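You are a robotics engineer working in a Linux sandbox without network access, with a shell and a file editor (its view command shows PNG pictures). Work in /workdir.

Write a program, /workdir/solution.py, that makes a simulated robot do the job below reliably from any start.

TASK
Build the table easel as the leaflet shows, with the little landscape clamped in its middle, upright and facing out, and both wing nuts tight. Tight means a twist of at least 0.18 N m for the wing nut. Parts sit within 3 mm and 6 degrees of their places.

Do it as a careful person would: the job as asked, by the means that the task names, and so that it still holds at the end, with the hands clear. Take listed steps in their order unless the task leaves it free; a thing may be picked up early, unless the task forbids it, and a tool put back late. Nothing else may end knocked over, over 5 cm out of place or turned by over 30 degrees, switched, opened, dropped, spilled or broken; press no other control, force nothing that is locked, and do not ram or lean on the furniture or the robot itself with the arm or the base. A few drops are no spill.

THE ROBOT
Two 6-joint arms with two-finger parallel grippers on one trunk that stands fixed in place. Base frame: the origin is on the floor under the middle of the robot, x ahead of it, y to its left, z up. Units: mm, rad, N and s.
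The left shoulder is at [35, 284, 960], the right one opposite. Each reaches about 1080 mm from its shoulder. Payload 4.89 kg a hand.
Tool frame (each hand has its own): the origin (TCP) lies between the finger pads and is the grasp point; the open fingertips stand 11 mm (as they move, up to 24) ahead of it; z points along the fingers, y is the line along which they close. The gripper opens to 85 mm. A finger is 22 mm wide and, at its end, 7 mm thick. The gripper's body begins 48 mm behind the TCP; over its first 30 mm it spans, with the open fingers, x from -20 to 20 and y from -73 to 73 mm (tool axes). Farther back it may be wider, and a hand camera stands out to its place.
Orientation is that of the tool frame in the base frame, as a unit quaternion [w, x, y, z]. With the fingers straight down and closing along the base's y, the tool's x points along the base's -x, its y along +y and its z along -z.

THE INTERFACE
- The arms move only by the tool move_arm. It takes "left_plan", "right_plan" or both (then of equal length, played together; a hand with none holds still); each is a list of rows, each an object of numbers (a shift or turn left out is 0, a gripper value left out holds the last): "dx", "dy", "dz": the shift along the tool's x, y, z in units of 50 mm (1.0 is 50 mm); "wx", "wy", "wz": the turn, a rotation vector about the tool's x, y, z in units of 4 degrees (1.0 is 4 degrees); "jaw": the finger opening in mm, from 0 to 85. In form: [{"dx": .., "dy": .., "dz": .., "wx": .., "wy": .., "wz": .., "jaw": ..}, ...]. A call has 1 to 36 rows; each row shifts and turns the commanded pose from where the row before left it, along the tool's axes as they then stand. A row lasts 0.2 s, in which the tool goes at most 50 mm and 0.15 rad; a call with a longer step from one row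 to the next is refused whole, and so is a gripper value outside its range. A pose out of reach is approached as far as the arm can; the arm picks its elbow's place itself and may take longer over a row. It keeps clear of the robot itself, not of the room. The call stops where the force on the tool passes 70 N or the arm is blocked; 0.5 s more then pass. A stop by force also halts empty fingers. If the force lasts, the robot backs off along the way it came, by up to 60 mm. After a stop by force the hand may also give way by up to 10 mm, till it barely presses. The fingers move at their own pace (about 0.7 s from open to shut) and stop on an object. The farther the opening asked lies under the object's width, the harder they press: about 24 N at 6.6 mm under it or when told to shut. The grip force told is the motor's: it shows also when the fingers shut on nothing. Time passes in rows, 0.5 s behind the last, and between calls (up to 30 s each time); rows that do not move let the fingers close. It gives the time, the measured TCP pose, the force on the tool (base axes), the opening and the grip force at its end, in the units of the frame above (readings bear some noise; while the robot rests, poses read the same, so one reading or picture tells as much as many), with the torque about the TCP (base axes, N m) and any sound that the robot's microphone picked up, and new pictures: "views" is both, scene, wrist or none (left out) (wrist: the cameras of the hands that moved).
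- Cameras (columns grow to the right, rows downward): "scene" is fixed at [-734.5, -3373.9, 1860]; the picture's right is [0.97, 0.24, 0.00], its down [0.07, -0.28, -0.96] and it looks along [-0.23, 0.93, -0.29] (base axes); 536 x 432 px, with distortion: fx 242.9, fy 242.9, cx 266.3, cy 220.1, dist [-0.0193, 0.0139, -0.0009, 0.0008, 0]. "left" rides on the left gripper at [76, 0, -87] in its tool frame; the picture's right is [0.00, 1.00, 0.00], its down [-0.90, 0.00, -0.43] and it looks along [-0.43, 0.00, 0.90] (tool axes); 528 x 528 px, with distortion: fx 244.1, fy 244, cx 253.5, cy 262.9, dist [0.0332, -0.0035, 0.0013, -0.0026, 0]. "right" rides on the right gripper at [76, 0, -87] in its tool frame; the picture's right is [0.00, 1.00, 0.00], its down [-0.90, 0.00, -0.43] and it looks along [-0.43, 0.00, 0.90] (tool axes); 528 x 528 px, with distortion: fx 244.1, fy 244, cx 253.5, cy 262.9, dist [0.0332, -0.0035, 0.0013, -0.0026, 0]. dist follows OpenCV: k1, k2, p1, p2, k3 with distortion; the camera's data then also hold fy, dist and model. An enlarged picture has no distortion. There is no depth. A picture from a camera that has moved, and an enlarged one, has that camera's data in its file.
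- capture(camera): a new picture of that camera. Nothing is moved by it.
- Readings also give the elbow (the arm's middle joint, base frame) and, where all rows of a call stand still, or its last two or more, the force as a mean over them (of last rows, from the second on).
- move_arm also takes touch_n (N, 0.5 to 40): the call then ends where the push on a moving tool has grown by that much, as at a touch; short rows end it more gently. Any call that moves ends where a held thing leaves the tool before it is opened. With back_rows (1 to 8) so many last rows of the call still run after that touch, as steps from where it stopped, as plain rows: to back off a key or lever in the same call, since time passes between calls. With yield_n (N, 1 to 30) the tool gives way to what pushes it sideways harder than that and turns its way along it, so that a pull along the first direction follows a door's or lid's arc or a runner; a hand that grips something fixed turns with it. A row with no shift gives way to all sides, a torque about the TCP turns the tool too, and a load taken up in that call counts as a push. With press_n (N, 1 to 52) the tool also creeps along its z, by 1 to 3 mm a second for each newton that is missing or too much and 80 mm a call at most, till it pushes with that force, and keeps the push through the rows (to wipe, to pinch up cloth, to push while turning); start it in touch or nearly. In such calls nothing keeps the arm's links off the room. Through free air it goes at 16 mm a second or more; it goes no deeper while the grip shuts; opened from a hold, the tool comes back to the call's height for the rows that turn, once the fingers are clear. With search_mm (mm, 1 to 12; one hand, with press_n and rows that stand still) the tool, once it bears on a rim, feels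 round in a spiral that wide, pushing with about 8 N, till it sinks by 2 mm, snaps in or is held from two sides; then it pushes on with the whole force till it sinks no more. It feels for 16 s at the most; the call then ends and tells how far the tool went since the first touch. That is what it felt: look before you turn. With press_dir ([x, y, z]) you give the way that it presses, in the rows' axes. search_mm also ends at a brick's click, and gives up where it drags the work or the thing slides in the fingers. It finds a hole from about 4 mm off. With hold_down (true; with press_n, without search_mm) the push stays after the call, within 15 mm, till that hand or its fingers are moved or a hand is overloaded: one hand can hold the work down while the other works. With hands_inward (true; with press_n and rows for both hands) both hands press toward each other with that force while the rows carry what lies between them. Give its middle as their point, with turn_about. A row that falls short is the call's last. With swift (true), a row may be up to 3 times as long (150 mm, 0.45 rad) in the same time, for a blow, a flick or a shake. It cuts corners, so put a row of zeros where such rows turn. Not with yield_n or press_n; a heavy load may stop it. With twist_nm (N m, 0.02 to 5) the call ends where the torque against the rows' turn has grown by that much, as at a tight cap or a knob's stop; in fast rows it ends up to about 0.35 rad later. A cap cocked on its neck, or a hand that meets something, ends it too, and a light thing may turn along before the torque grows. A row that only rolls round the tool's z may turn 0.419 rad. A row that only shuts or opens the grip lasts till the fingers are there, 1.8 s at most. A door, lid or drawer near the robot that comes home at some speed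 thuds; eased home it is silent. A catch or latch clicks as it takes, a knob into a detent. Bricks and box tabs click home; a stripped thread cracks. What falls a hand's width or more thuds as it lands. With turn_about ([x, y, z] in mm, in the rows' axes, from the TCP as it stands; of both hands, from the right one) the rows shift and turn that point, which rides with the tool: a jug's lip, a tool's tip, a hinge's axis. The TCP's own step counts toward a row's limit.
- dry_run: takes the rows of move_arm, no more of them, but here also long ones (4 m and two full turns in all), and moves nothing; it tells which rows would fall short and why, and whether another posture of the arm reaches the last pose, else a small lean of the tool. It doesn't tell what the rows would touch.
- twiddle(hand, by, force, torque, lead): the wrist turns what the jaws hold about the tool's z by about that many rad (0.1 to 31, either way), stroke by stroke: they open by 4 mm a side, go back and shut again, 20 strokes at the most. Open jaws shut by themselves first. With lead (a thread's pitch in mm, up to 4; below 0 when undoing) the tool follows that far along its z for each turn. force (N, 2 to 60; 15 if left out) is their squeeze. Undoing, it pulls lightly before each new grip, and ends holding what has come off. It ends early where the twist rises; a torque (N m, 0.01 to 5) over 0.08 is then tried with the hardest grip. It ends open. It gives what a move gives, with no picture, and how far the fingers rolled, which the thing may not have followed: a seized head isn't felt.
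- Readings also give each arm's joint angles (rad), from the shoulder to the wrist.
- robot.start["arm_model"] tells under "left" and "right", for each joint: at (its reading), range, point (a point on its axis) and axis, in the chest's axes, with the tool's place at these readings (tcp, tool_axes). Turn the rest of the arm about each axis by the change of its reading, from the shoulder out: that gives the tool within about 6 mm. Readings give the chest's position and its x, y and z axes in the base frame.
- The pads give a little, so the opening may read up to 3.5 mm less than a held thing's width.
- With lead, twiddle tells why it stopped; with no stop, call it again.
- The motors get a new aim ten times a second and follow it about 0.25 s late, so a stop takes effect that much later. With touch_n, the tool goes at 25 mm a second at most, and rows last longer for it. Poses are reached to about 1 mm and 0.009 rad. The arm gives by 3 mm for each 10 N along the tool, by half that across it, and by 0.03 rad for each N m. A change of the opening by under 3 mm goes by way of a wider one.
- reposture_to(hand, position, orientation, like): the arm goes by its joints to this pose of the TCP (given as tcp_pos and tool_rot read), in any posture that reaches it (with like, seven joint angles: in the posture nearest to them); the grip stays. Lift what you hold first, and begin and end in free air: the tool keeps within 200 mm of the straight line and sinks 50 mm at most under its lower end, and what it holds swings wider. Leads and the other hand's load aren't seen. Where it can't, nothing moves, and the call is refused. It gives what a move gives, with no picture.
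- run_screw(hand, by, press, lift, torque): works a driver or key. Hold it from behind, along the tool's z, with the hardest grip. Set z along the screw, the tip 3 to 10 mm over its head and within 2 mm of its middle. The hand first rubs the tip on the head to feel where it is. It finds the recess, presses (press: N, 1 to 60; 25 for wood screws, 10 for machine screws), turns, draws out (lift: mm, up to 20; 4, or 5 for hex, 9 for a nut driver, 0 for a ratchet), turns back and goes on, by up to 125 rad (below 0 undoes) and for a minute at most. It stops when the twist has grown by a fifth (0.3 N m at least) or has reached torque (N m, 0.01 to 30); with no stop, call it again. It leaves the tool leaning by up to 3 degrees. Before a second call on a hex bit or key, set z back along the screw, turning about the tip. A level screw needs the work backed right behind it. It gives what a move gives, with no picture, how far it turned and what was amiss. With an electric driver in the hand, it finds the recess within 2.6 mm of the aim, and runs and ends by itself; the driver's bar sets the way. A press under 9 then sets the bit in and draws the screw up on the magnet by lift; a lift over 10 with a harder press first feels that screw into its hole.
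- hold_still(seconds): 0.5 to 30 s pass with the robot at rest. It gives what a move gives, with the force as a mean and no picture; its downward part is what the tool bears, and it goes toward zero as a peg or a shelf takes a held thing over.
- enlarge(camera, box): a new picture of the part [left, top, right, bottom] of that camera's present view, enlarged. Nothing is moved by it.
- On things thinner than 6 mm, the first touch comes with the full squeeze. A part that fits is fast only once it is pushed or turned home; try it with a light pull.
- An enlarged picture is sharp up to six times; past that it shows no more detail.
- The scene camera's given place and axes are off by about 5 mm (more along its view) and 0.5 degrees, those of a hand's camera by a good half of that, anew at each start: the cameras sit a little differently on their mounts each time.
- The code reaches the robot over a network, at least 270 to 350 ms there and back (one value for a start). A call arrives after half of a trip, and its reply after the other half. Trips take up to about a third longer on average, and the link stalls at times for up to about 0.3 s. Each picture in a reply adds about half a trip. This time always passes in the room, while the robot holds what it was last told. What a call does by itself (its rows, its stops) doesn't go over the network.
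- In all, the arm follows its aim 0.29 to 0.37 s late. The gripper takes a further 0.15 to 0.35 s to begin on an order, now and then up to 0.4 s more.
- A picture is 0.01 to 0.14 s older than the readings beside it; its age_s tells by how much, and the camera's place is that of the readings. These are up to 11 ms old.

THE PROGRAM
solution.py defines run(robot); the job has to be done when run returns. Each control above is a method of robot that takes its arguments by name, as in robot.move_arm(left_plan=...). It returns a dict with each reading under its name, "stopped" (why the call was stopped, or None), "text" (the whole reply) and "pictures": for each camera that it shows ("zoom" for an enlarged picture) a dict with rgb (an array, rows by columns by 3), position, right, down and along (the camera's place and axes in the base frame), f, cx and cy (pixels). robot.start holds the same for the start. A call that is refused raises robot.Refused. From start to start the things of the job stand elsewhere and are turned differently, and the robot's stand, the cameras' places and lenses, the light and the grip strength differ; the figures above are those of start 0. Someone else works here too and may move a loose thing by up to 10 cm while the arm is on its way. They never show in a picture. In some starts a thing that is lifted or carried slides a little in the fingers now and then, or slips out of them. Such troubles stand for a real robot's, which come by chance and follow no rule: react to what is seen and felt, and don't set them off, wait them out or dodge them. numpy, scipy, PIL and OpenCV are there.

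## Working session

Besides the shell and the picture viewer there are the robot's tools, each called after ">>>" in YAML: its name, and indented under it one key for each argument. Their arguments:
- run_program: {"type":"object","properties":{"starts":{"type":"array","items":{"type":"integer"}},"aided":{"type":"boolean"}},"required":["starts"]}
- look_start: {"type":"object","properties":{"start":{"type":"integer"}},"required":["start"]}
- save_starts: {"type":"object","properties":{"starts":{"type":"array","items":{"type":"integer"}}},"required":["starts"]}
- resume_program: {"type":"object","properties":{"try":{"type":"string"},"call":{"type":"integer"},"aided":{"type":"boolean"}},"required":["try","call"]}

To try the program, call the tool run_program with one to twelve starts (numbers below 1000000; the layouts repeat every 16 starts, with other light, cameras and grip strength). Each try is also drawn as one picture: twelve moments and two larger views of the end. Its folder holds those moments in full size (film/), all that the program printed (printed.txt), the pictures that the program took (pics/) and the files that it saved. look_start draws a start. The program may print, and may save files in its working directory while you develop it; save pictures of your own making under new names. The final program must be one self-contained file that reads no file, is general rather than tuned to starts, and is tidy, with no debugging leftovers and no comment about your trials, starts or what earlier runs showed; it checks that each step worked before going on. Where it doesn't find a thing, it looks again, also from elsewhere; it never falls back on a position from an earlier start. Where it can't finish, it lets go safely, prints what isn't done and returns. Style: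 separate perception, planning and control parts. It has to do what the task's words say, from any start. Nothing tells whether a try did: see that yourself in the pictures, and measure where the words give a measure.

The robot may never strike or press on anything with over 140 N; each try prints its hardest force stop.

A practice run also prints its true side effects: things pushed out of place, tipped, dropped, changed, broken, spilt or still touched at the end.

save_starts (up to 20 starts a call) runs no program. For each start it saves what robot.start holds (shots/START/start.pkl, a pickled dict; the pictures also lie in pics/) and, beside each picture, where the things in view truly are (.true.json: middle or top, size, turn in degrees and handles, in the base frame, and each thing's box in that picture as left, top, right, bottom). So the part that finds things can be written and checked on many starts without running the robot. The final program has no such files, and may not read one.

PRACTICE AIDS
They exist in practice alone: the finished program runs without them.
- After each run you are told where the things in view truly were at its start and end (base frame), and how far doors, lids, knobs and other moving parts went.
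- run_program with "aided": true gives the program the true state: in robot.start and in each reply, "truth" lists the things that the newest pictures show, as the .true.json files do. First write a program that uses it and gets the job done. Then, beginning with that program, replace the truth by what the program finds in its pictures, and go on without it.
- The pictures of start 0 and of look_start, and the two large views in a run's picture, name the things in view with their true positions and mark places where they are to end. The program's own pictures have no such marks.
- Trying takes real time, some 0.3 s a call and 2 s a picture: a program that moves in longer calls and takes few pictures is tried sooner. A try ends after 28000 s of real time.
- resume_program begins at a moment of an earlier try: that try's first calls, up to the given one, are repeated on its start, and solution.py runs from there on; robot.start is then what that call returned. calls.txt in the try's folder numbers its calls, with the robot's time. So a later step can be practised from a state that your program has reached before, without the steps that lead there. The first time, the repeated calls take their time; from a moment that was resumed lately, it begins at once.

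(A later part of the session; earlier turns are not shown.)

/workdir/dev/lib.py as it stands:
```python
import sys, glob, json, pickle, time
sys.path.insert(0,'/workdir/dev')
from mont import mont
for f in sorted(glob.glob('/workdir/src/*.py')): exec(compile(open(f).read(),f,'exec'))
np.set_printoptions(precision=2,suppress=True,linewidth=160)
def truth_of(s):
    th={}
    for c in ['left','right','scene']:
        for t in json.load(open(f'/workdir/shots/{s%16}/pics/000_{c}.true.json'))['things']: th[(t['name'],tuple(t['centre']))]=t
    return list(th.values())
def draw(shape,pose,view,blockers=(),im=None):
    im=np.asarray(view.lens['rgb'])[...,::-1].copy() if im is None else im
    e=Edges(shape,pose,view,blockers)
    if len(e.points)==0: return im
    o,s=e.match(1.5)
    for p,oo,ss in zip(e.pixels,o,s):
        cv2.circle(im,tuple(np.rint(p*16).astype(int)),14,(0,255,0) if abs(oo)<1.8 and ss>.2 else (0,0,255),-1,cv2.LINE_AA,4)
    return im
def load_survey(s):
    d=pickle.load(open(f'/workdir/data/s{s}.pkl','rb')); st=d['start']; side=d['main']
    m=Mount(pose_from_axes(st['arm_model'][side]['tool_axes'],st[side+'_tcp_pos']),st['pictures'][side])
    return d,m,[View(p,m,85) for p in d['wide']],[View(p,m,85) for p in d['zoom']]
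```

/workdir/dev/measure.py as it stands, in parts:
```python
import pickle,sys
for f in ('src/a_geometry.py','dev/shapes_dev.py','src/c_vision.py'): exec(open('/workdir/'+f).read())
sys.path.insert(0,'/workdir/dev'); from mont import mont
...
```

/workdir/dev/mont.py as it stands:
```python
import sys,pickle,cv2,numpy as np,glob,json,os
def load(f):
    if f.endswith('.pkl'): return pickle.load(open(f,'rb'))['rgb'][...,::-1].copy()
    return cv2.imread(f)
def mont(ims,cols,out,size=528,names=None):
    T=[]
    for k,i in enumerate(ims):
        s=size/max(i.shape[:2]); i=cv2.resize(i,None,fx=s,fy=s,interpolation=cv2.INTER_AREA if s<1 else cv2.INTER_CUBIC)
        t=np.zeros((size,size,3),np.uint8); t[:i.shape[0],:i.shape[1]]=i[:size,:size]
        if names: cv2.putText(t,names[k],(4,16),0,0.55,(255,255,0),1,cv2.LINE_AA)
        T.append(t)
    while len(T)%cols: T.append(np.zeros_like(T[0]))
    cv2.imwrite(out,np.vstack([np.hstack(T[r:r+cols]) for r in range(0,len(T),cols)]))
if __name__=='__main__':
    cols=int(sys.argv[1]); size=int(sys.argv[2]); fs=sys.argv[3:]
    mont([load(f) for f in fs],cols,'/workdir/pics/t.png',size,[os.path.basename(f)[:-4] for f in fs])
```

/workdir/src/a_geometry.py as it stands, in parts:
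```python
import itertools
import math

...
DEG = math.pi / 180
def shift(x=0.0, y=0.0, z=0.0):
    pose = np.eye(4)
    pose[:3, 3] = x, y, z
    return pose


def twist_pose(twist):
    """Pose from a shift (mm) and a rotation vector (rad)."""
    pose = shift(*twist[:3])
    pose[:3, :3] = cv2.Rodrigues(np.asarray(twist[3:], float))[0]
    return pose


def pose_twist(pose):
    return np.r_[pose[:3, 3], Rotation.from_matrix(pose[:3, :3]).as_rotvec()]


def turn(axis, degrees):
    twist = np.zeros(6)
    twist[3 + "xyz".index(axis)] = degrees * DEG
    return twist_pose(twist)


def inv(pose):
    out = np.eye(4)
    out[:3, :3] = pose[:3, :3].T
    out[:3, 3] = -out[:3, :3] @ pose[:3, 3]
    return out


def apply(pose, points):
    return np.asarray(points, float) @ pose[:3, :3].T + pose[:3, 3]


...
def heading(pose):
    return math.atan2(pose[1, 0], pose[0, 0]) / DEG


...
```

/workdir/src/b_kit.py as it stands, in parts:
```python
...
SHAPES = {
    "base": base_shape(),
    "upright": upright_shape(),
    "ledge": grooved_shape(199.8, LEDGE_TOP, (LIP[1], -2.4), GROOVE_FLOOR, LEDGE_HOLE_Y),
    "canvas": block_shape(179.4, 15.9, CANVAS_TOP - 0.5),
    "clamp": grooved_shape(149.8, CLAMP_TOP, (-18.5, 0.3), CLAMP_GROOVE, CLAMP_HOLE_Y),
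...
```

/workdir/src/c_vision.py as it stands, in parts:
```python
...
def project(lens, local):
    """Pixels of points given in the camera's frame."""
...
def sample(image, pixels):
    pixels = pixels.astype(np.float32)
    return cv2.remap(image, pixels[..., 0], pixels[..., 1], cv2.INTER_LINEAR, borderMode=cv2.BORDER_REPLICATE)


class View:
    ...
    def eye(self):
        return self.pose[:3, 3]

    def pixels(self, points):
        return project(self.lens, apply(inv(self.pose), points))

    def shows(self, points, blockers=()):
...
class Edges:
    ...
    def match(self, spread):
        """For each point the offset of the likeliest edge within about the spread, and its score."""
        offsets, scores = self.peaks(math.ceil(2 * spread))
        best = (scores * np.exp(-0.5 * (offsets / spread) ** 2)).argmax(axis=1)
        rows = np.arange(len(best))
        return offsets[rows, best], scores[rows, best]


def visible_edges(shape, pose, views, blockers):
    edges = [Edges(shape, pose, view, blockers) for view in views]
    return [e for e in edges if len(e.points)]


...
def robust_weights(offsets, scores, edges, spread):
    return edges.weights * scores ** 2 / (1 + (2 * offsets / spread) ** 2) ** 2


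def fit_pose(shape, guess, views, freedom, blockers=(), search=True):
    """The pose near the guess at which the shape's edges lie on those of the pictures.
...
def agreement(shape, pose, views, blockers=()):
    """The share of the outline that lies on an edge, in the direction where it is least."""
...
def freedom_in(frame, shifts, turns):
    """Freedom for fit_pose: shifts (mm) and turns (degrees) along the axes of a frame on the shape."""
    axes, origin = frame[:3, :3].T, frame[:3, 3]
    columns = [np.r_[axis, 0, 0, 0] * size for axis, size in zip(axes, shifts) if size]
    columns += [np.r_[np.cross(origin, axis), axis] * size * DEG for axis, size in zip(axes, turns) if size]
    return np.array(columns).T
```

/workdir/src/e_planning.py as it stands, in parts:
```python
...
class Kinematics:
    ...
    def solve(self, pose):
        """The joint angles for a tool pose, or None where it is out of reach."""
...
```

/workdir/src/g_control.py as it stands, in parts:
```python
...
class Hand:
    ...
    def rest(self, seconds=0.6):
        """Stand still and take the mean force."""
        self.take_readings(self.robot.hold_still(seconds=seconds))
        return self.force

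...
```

View /workdir/pics/t.png

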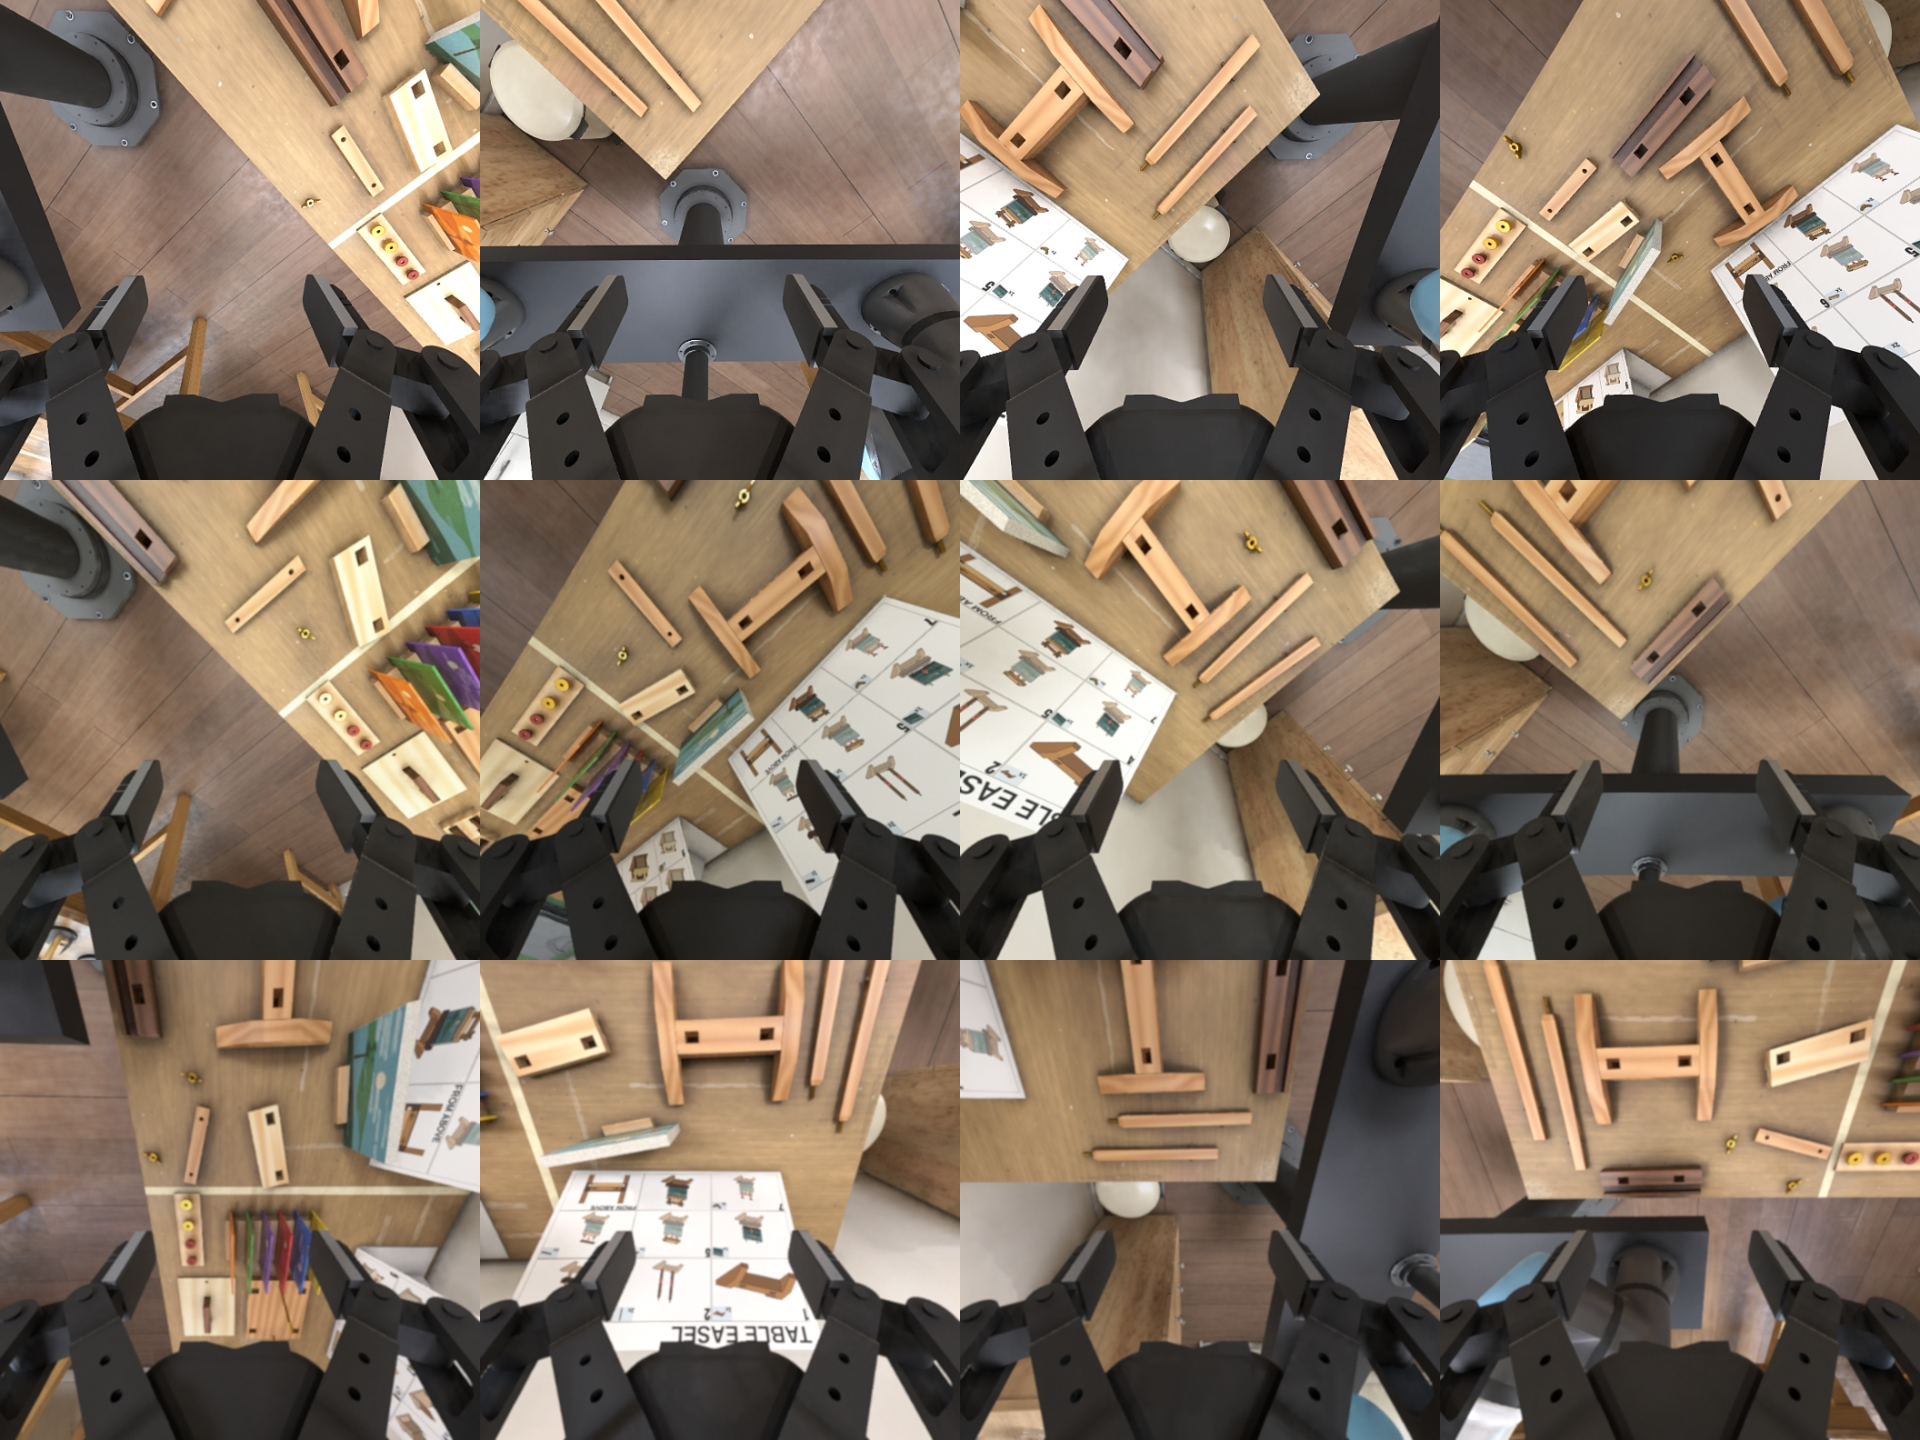

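```bash
cd /workdir && python3 - <<'EOF'
exec(open('/workdir/dev/lib.py').read())
ims=[]
for s in (4,9,11):
    d,m,w,z=load_survey(s)
    ims+=[v.lens['rgb'][...,::-1] for v in w[-5:]]
mont(ims,5,'/workdir/pics/t.png',390)
EOF
```

```text
(no output)
```

View /workdir/pics/t.png

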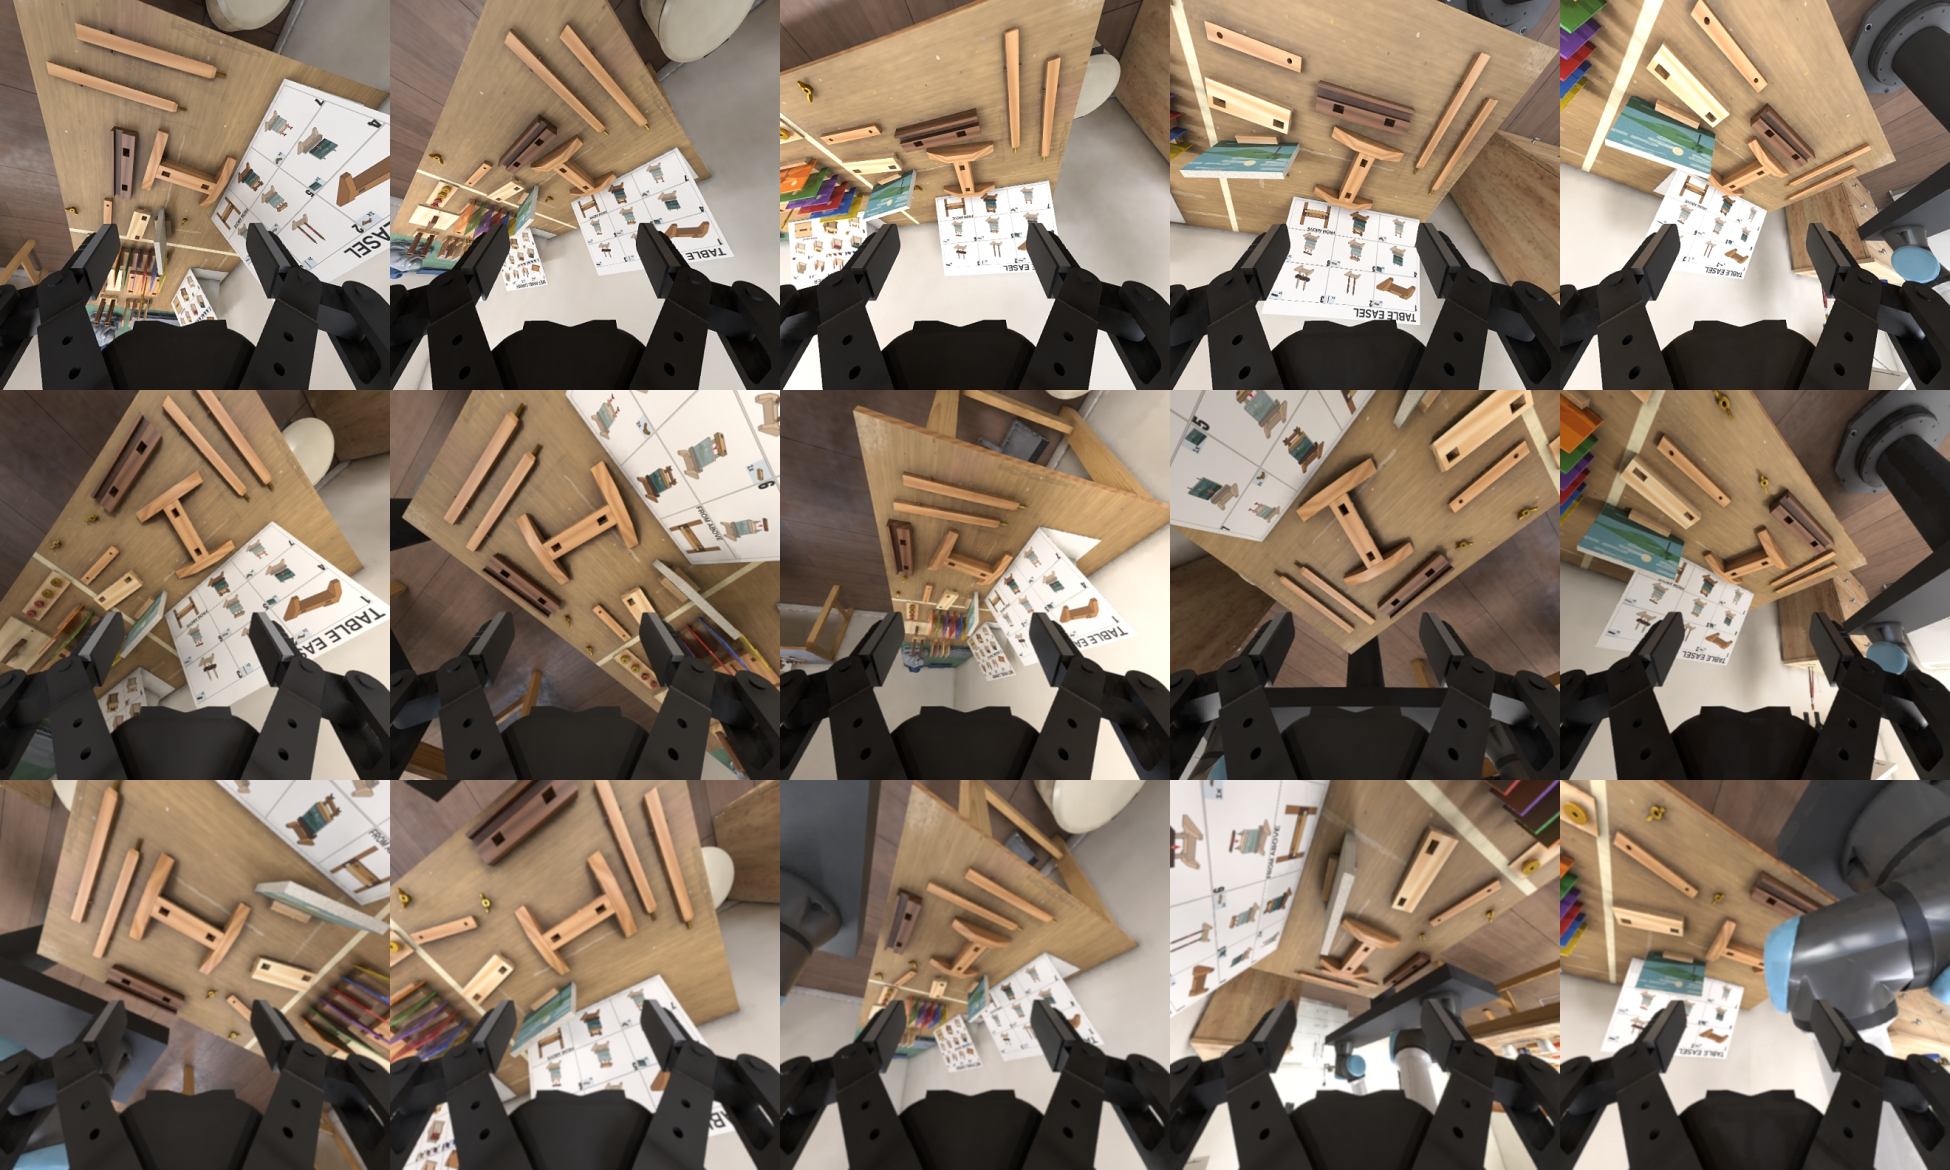

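```bash
cd /workdir && python3 - <<'EOF'
import re
p='src/c_vision.py'; s=open(p).read()
s=s.replace('''    def pixels(self, points):
        return project(self.lens, apply(inv(self.pose), points))
''','''    @functools.cached_property
    def clear(self):
        """A mask of the pixels that the gripper leaves free."""
        mask = np.zeros(self.lab.shape[:2], np.float32)
        mask[3:-3, 3:-3] = 1
        for solid in self.gripper.solids:
            corners = self.pixels(apply(self.tool, solid.corners))
            cv2.fillConvexPoly(mask, cv2.convexHull(np.rint(corners).astype(np.int32)), 0)
        return cv2.erode(mask, np.ones((7, 7)))

    def pixels(self, points):
        return project(self.lens, apply(inv(self.pose), points))
''')
open(p,'w').write(s)
p='src/a_geometry.py'; s=open(p).read()
s=s.replace("import itertools\n","import functools\nimport itertools\n")
open(p,'w').write(s)
EOF
cat > src/d_detect.py <<'EOF'


# ======================================================================================
# Perception, part 2: finding things on the table, and calibrating a camera on them.
# ======================================================================================

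class Ground:
    """A square grid over the table, onto which pictures are laid at a chosen height."""

    def __init__(self, centre, radius, cell=2.0):
        self.cell = cell
        steps = np.arange(-radius, radius, cell)
        self.xy = np.stack(np.meshgrid(steps, steps), axis=-1) + centre[:2]

    def laid(self, view, z, image):
        """An image of the view as it falls on the level z, and how well each cell is seen."""
        local = apply(inv(view.pose), np.dstack([self.xy, np.full(self.xy.shape[:2], z)]))
        pixels = project(view.lens, local)
        steepness = np.maximum(view.eye[2] - z, 0) / np.linalg.norm(local, axis=2)
        return sample(image, pixels), sample(view.clear, pixels) * (local[..., 2] > 20) * steepness ** 3

    def edge_field(self, views, z):
        """How edge-like the views find each cell on a level: a complex number at twice the edge's angle."""
        total, weights = 0.0, 0.1
        for view in views:
            lab, weight = self.laid(view, z, view.lab)
            slope = cv2.Sobel(lab, cv2.CV_32F, 1, 0, scale=1 / 8) + 1j * cv2.Sobel(lab, cv2.CV_32F, 0, 1, scale=1 / 8)
            field = -(slope ** 2).sum(axis=2)
            total, weights = total + weight * field / (np.abs(field) + 9.0), weights + weight
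        return (total / weights).astype(np.complex64)

    def mean_under(self, image, offsets):
        """For each cell, the image's mean over these offsets (mm) from it."""
        cells = np.rint(offsets[:, :2] / self.cell).astype(int)
        low = np.minimum(cells.min(axis=0), 0)
        kernel = np.zeros((np.maximum(cells.max(axis=0), 0) - low + 1)[::-1], np.float32)
        np.add.at(kernel, tuple((cells - low).T[::-1]), 1 / len(cells))
        return cv2.filter2D(image, -1, kernel, anchor=tuple(-low), borderType=cv2.BORDER_CONSTANT)

    def peaks(self, score, apart, count):
        """The cells of the highest local maxima, as index pairs."""
        tops = np.argwhere((score >= ndimage.maximum_filter(score, round(apart / self.cell))) & (score > 0))
        return [tuple(top) for top in tops[np.argsort(-score[tuple(tops.T)])[:count]]]


def table_height(views, centre):
    """The level on which two views agree best."""
    ground = Ground(centre, 350, 3.0)
    levels = np.arange(450.0, min(view.eye[2] for view in views) - 200, 4.0)
    scores = []
    for z in levels:
        (a, seen_a), (b, seen_b) = (ground.laid(view, z, view.lab) for view in views)
        a, b = (np.tanh((lab - cv2.GaussianBlur(lab, (0, 0), 2.0)) / 1.5) for lab in (a, b))
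        both = cv2.erode(np.float32(np.minimum(seen_a, seen_b) > 0.2), np.ones((9, 9)))[..., None]
        scores.append((a * b * both).sum() / math.sqrt((a * a * both).sum() * (b * b * both).sum() + 1e5))
    return levels[np.argmax(scores)]


def outline_matches(shape, rest, views, ground, table, count):
    """Poses on the table at which the top edges of a shape, resting so, lie on edges of the views."""
    points, tangents = apply(rest, shape.points), shape.tangents @ rest[:3, :3].T
    top = points[:, 2].max()
    groups = []
    for axis in (0, 1):
        edge = points[(points[:, 2] > top - 3.0) & (np.abs(tangents[:, axis]) > 0.9)]
        edge = np.vstack([edge, edge * (-1, -1, 1)])
        groups += [(1 - 2 * axis, edge[side * edge[:, 1 - axis] > 0]) for side in (-1, 1)]
    field = ground.edge_field(views, table + top)
    field = cv2.GaussianBlur(field.real, (0, 0), 0.7) + 1j * cv2.GaussianBlur(field.imag, (0, 0), 0.7)
    best, yaws = np.zeros(field.shape, np.float32), np.zeros(field.shape)
    for yaw in np.arange(0, 180, 2.0):
        along = np.float32((field * np.exp(-2j * yaw * DEG)).real)
        score = math.prod(ground.mean_under(np.maximum(sign * along, 0), apply(turn("z", yaw), edge)) + 0.02
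                          for sign, edge in groups)
        yaws[score > best] = yaw
        best = np.maximum(best, score)
    print(np.array([best[c] ** .25 for c in ground.peaks(best, 24, count)]))
    return [shift(*ground.xy[cell], table) @ turn("z", yaws[cell]) @ rest for cell in ground.peaks(best, 24, count)]


def calibrate(mount, shape, pose, views, freedom, blockers=()):
    """Correct a camera's mount so that all its views show the shape at one pose. Returns that pose."""
    spread = np.r_[np.full(3, 4.0), np.full(3, 0.3 * DEG)]
    loose = freedom_in(np.eye(4), (5, 5, 5), (0.4, 0.4, 0.8))
    seen_at = [fit_pose(shape, pose, [view], loose, blockers) for view in views]
    size = 6 + freedom.shape[1]
    for reach in (2.0, 3.0, 2.5, 2.0, 1.5):
        matrix, vector = np.eye(size), np.r_[-pose_twist(mount.correction) / spread, np.zeros(size - 6)]
        for view, own in zip(views, seen_at):
            for edges in visible_edges(shape, own, [view], blockers):
                offsets, scores = edges.match(reach)
                found = edges.pixels + offsets[:, None] * edges.normals
                misses = ((found - view.pixels(apply(pose, edges.points))) * edges.normals).sum(axis=1)
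                local = inv(view.pose) @ pose
                pull = edges.pull @ local[:3, :3].T
                slopes = np.c_[-np.c_[pull, np.cross(apply(local, edges.points), pull)] * spread,
                               edges.slopes @ freedom]
                weighted = slopes.T * robust_weights(offsets, scores, edges, reach) * 0.05
                matrix, vector = matrix + weighted @ slopes, vector + weighted @ misses
        step = np.linalg.solve(matrix, vector)
        mount.correction = mount.correction @ twist_pose(step[:6] * spread)
        pose = pose @ twist_pose(freedom @ step[6:])
        seen_at = [pose] * len(views)
    return pose
EOF
cat > dev/d1.py <<'EOF'
exec(open('/workdir/dev/lib.py').read())
F4=freedom_in(np.eye(4),[5,5,5],[0,0,2])
out={}
for s in range(14):
    d,m,w,z=load_survey(s); t0=time.time()
    b=[t for t in truth_of(s) if t['name']=='easel base'][0]
    base=shift(*b['centre'][:2],720)@turn('z',b['yaw'])
    p=calibrate(m,SHAPES['base'],base,z,F4)
    t=pose_twist(m.correction)
    print(s,'corr',t[:3],t[3:]/DEG,'base err',p[:3,3]-base[:3,3],round(heading(inv(base)@p),2),[round(agreement(SHAPES['base'],p,[v]),2) for v in z],round(time.time()-t0,1))
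    out[s]=(m.correction,p)
pickle.dump(out,open('/workdir/data/cal.pkl','wb'))
EOF
python3 dev/d1.py
```

```text
0 corr [ 5.53 -1.   -1.24] [-0.11 -0.    0.15] base err [-1.48 -0.56  0.05] 0.46 [np.float64(0.99), np.float64(0.96), np.float64(0.98), np.float64(0.93), np.float64(0.97)] 1.7
1 corr [2.86 2.05 5.4 ] [ 0.09  0.1  -0.05] base err [-0.47 -0.83  0.36] 0.27 [np.float64(0.88), np.float64(0.98), np.float64(0.91), np.float64(0.93), np.float64(0.96)] 1.4
2 corr [1.35 1.15 4.12] [-0.12 -0.01 -0.05] base err [0.1  0.28 0.06] 0.3 [np.float64(0.91), np.float64(0.97), np.float64(0.95), np.float64(0.78), np.float64(0.96)] 1.5
3 corr [-0.53  0.18 -6.52] [-0.28 -0.15  0.23] base err [-0.34 -0.15 -0.91] 0.36 [np.float64(0.93), np.float64(0.81), np.float64(0.96), np.float64(0.97), np.float64(0.93)] 1.2
4 corr [ 2.36  0.13 -0.57] [-0.    0.23  0.24] base err [ 0.11 -2.   -0.2 ] 0.27 [np.float64(0.96), np.float64(0.94), np.float64(0.99), np.float64(0.99), np.float64(0.89)] 1.4
5 corr [ 1.18 -1.52  1.77] [-0.14  0.11 -0.21] base err [-0.4   0.25  0.17] -0.26 [np.float64(0.94), np.float64(0.99), np.float64(0.95), np.float64(0.96), np.float64(0.98)] 1.7
6 corr [-1.65  0.39 -0.01] [ 0.08 -0.21 -0.04] base err [ 0.05 -0.84 -0.18] 0.28 [np.float64(0.93), np.float64(0.97), np.float64(0.94), np.float64(0.97), np.float64(0.89)] 1.6
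7 corr [-3.66 -2.16 -1.45] [-0.07 -0.39  0.13] base err [-0.26 -0.96 -0.37] 0.04 [np.float64(0.96), np.float64(0.93), np.float64(0.94), np.float64(0.98), np.float64(0.97)] 1.6
8 corr [ 1.85 -0.69  0.96] [ 0.02  0.12 -0.07] base err [-0.1   0.23 -0.28] -0.27 [np.float64(0.98), np.float64(0.97), np.float64(0.97), np.float64(0.89), np.float64(0.96)] 1.6
9 corr [-0.11  0.89 -1.31] [-0.23 -0.14 -0.17] base err [-0.42 -0.3   0.22] -0.21 [np.float64(0.86), np.float64(0.88), np.float64(0.85), np.float64(0.96), np.float64(0.82)] 1.7
10 corr [ 0.41 -2.9  -3.34] [ 0.03 -0.14 -0.15] base err [-0.39  0.75  0.42] 0.21 [np.float64(0.95), np.float64(0.94), np.float64(0.96), np.float64(0.97), np.float64(0.98)] 1.8
11 corr [-0.14  2.7  -2.5 ] [0.12 0.01 0.2 ] base err [-0.25 -0.36  0.37] -0.19 [np.float64(0.98), np.float64(0.84), np.float64(0.92), np.float64(0.93), np.float64(0.69)] 1.6
12 corr [ 2.83  0.55 -1.96] [ 0.03 -0.04  0.06] base err [0.36 0.08 0.13] -0.24 [np.float64(0.99), np.float64(0.92), np.float64(0.99), np.float64(0.92), np.float64(0.98)] 1.7
13 corr [-3.01  0.45  3.5 ] [-0.2   0.01  0.02] base err [-0.4  -0.16  0.19] -0.36 [np.float64(0.98), np.float64(0.95), np.float64(0.94), np.float64(0.93), np.float64(0.9)] 1.3
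```

```bash
cd /workdir && cat > dev/d2.py <<'EOF'
exec(open('/workdir/dev/lib.py').read())
cal=pickle.load(open('/workdir/data/cal.pkl','rb'))
NAMES={'base':'easel base','upright':'easel upright','ledge':'dark easel ledge','canvas':'little landscape','clamp':'pale easel clamp','rail':'head rail','nut':'wing nut','leaflet':'leaflet'}
REST={k:np.eye(4) for k in NAMES}; REST['upright']=shift(0,133.5,7)@turn('x',90); REST['canvas']=shift(z=6)
for s in map(int,sys.argv[1:]):
    d,m,w,z=load_survey(s); m.correction=cal[s][0]; base=cal[s][1]
    g=Ground(base[:3,3],480)
    for k in ('base','upright','ledge','canvas','clamp','rail'):
        t0=time.time(); print(s,k,end=' ')
        c=outline_matches(SHAPES[k],REST[k],w,g,720,5)
        T=np.array([t['centre'][:2] for t in truth_of(s) if t['name']==NAMES[k]])
        print('      dist',np.array([np.linalg.norm(T-(p@inv(REST[k]))[:2,3],axis=1).min() for p in c]).round(0),round(time.time()-t0,1))
EOF
python3 dev/d2.py 0 4 9 11
```

```text
0 base [0.75 0.42 0.38 0.33 0.26]
      dist [  2.  25.  23. 219. 110.] 8.3
0 upright [0.5  0.48 0.48 0.44 0.42]
      dist [  3.  24.   2.  24. 625.] 8.8
0 ledge [0.45 0.34 0.32 0.31 0.29]
      dist [  2. 253. 231. 276. 176.] 7.5
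0 canvas [0.73 0.4  0.39 0.38 0.34]
      dist [  1. 186. 176. 189. 313.] 6.5
0 clamp [0.67 0.35 0.34 0.29 0.27]
      dist [  2.  32.  32. 226. 260.] 6.5
0 rail [0.65 0.43 0.41 0.37 0.35]
      dist [  2. 134. 223. 109. 132.] 7.0
4 base [0.72 0.41 0.39 0.29 0.25]
      dist [  2.  22.  27. 112.  61.] 6.9
4 upright [0.5  0.48 0.45 0.42 0.38]
      dist [  2.   2.  24.  24. 150.] 6.7
4 ledge [0.44 0.32 0.31 0.27 0.26]
      dist [  3. 255. 224. 108. 180.] 7.5
4 canvas [0.7  0.39 0.34 0.32 0.32]
      dist [  2.  21. 210. 251. 225.] 6.6
4 clamp [0.62 0.31 0.26 0.26 0.26]
      dist [  2.  30. 233.  70. 339.] 6.9
4 rail [0.73 0.43 0.37 0.32 0.27]
      dist [  2.  27. 116. 181. 109.] 6.1
9 base [0.75 0.42 0.4  0.29 0.29]
      dist [  1.  23.  24. 109. 108.] 6.5
9 upright [0.52 0.49 0.47 0.44 0.4 ]
      dist [  1.   1.  23.  22. 355.] 6.6
9 ledge [0.46 0.29 0.28 0.27 0.27]
      dist [  2. 213. 192. 301. 319.] 8.0
9 canvas [0.51 0.36 0.34 0.33 0.33]
      dist [  1.  82. 360. 182. 285.] 6.9
9 clamp [0.62 0.3  0.28 0.27 0.27]
      dist [  1.  32.  31. 198. 326.] 6.9
9 rail [0.7  0.39 0.35 0.34 0.34]
      dist [  1.  78. 104. 185. 116.] 7.5
11 base [0.74 0.45 0.4  0.32 0.3 ]
      dist [  0.  24.  24. 110.  47.] 6.6
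11 upright [0.49 0.49 0.43 0.43 0.42]
      dist [  1.   0.  22.  23. 486.] 7.1
11 ledge [0.39 0.3  0.3  0.29 0.29]
      dist [  0. 346. 367. 328. 210.] 8.3
11 canvas [0.58 0.34 0.34 0.34 0.33]
      dist [  2. 237. 244. 299. 280.] 6.6
11 clamp [0.62 0.27 0.25 0.24 0.24]
      dist [  1. 118. 351. 271.  84.] 6.9
11 rail [0.67 0.41 0.33 0.32 0.29]
      dist [  0. 154. 323. 118. 167.] 6.4
```

```bash
cd /workdir && cat > dev/d3.py <<'EOF'
exec(open('/workdir/dev/lib.py').read())
cal=pickle.load(open('/workdir/data/cal.pkl','rb'))
ims=[]
for s in (0,4,7,9,11,12):
    d,m,w,z=load_survey(s); m.correction=cal[s][0]; base=cal[s][1]
    g=Ground(base[:3,3],480,2.0)
    tot=0;W=0.02;tb=0
    for v in w:
        rgb=np.float32(v.lens['rgb'])+8
        r,gg,b=cv2.split(rgb)
        br=np.clip((1-b/gg-0.4)/0.2,0,1)*np.clip((gg/r-0.62)/0.08,0,1)*np.clip((1.05-gg/r)/0.05,0,1)
        l,wt=g.laid(v,728,rgb); tot=tot+l*wt[...,None]; W=W+wt
        l,wt=g.laid(v,728,br); tb=tb+l*wt
    ims+=[np.uint8(np.clip(tot/W[...,None],0,255))[::-1,:,::-1],cv2.cvtColor(np.uint8(255*np.clip(tb/W,0,1))[::-1],cv2.COLOR_GRAY2BGR)]
mont(ims,4,'/workdir/pics/t.png',480)
EOF
python3 dev/d3.py
```

```text
(no output)
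```

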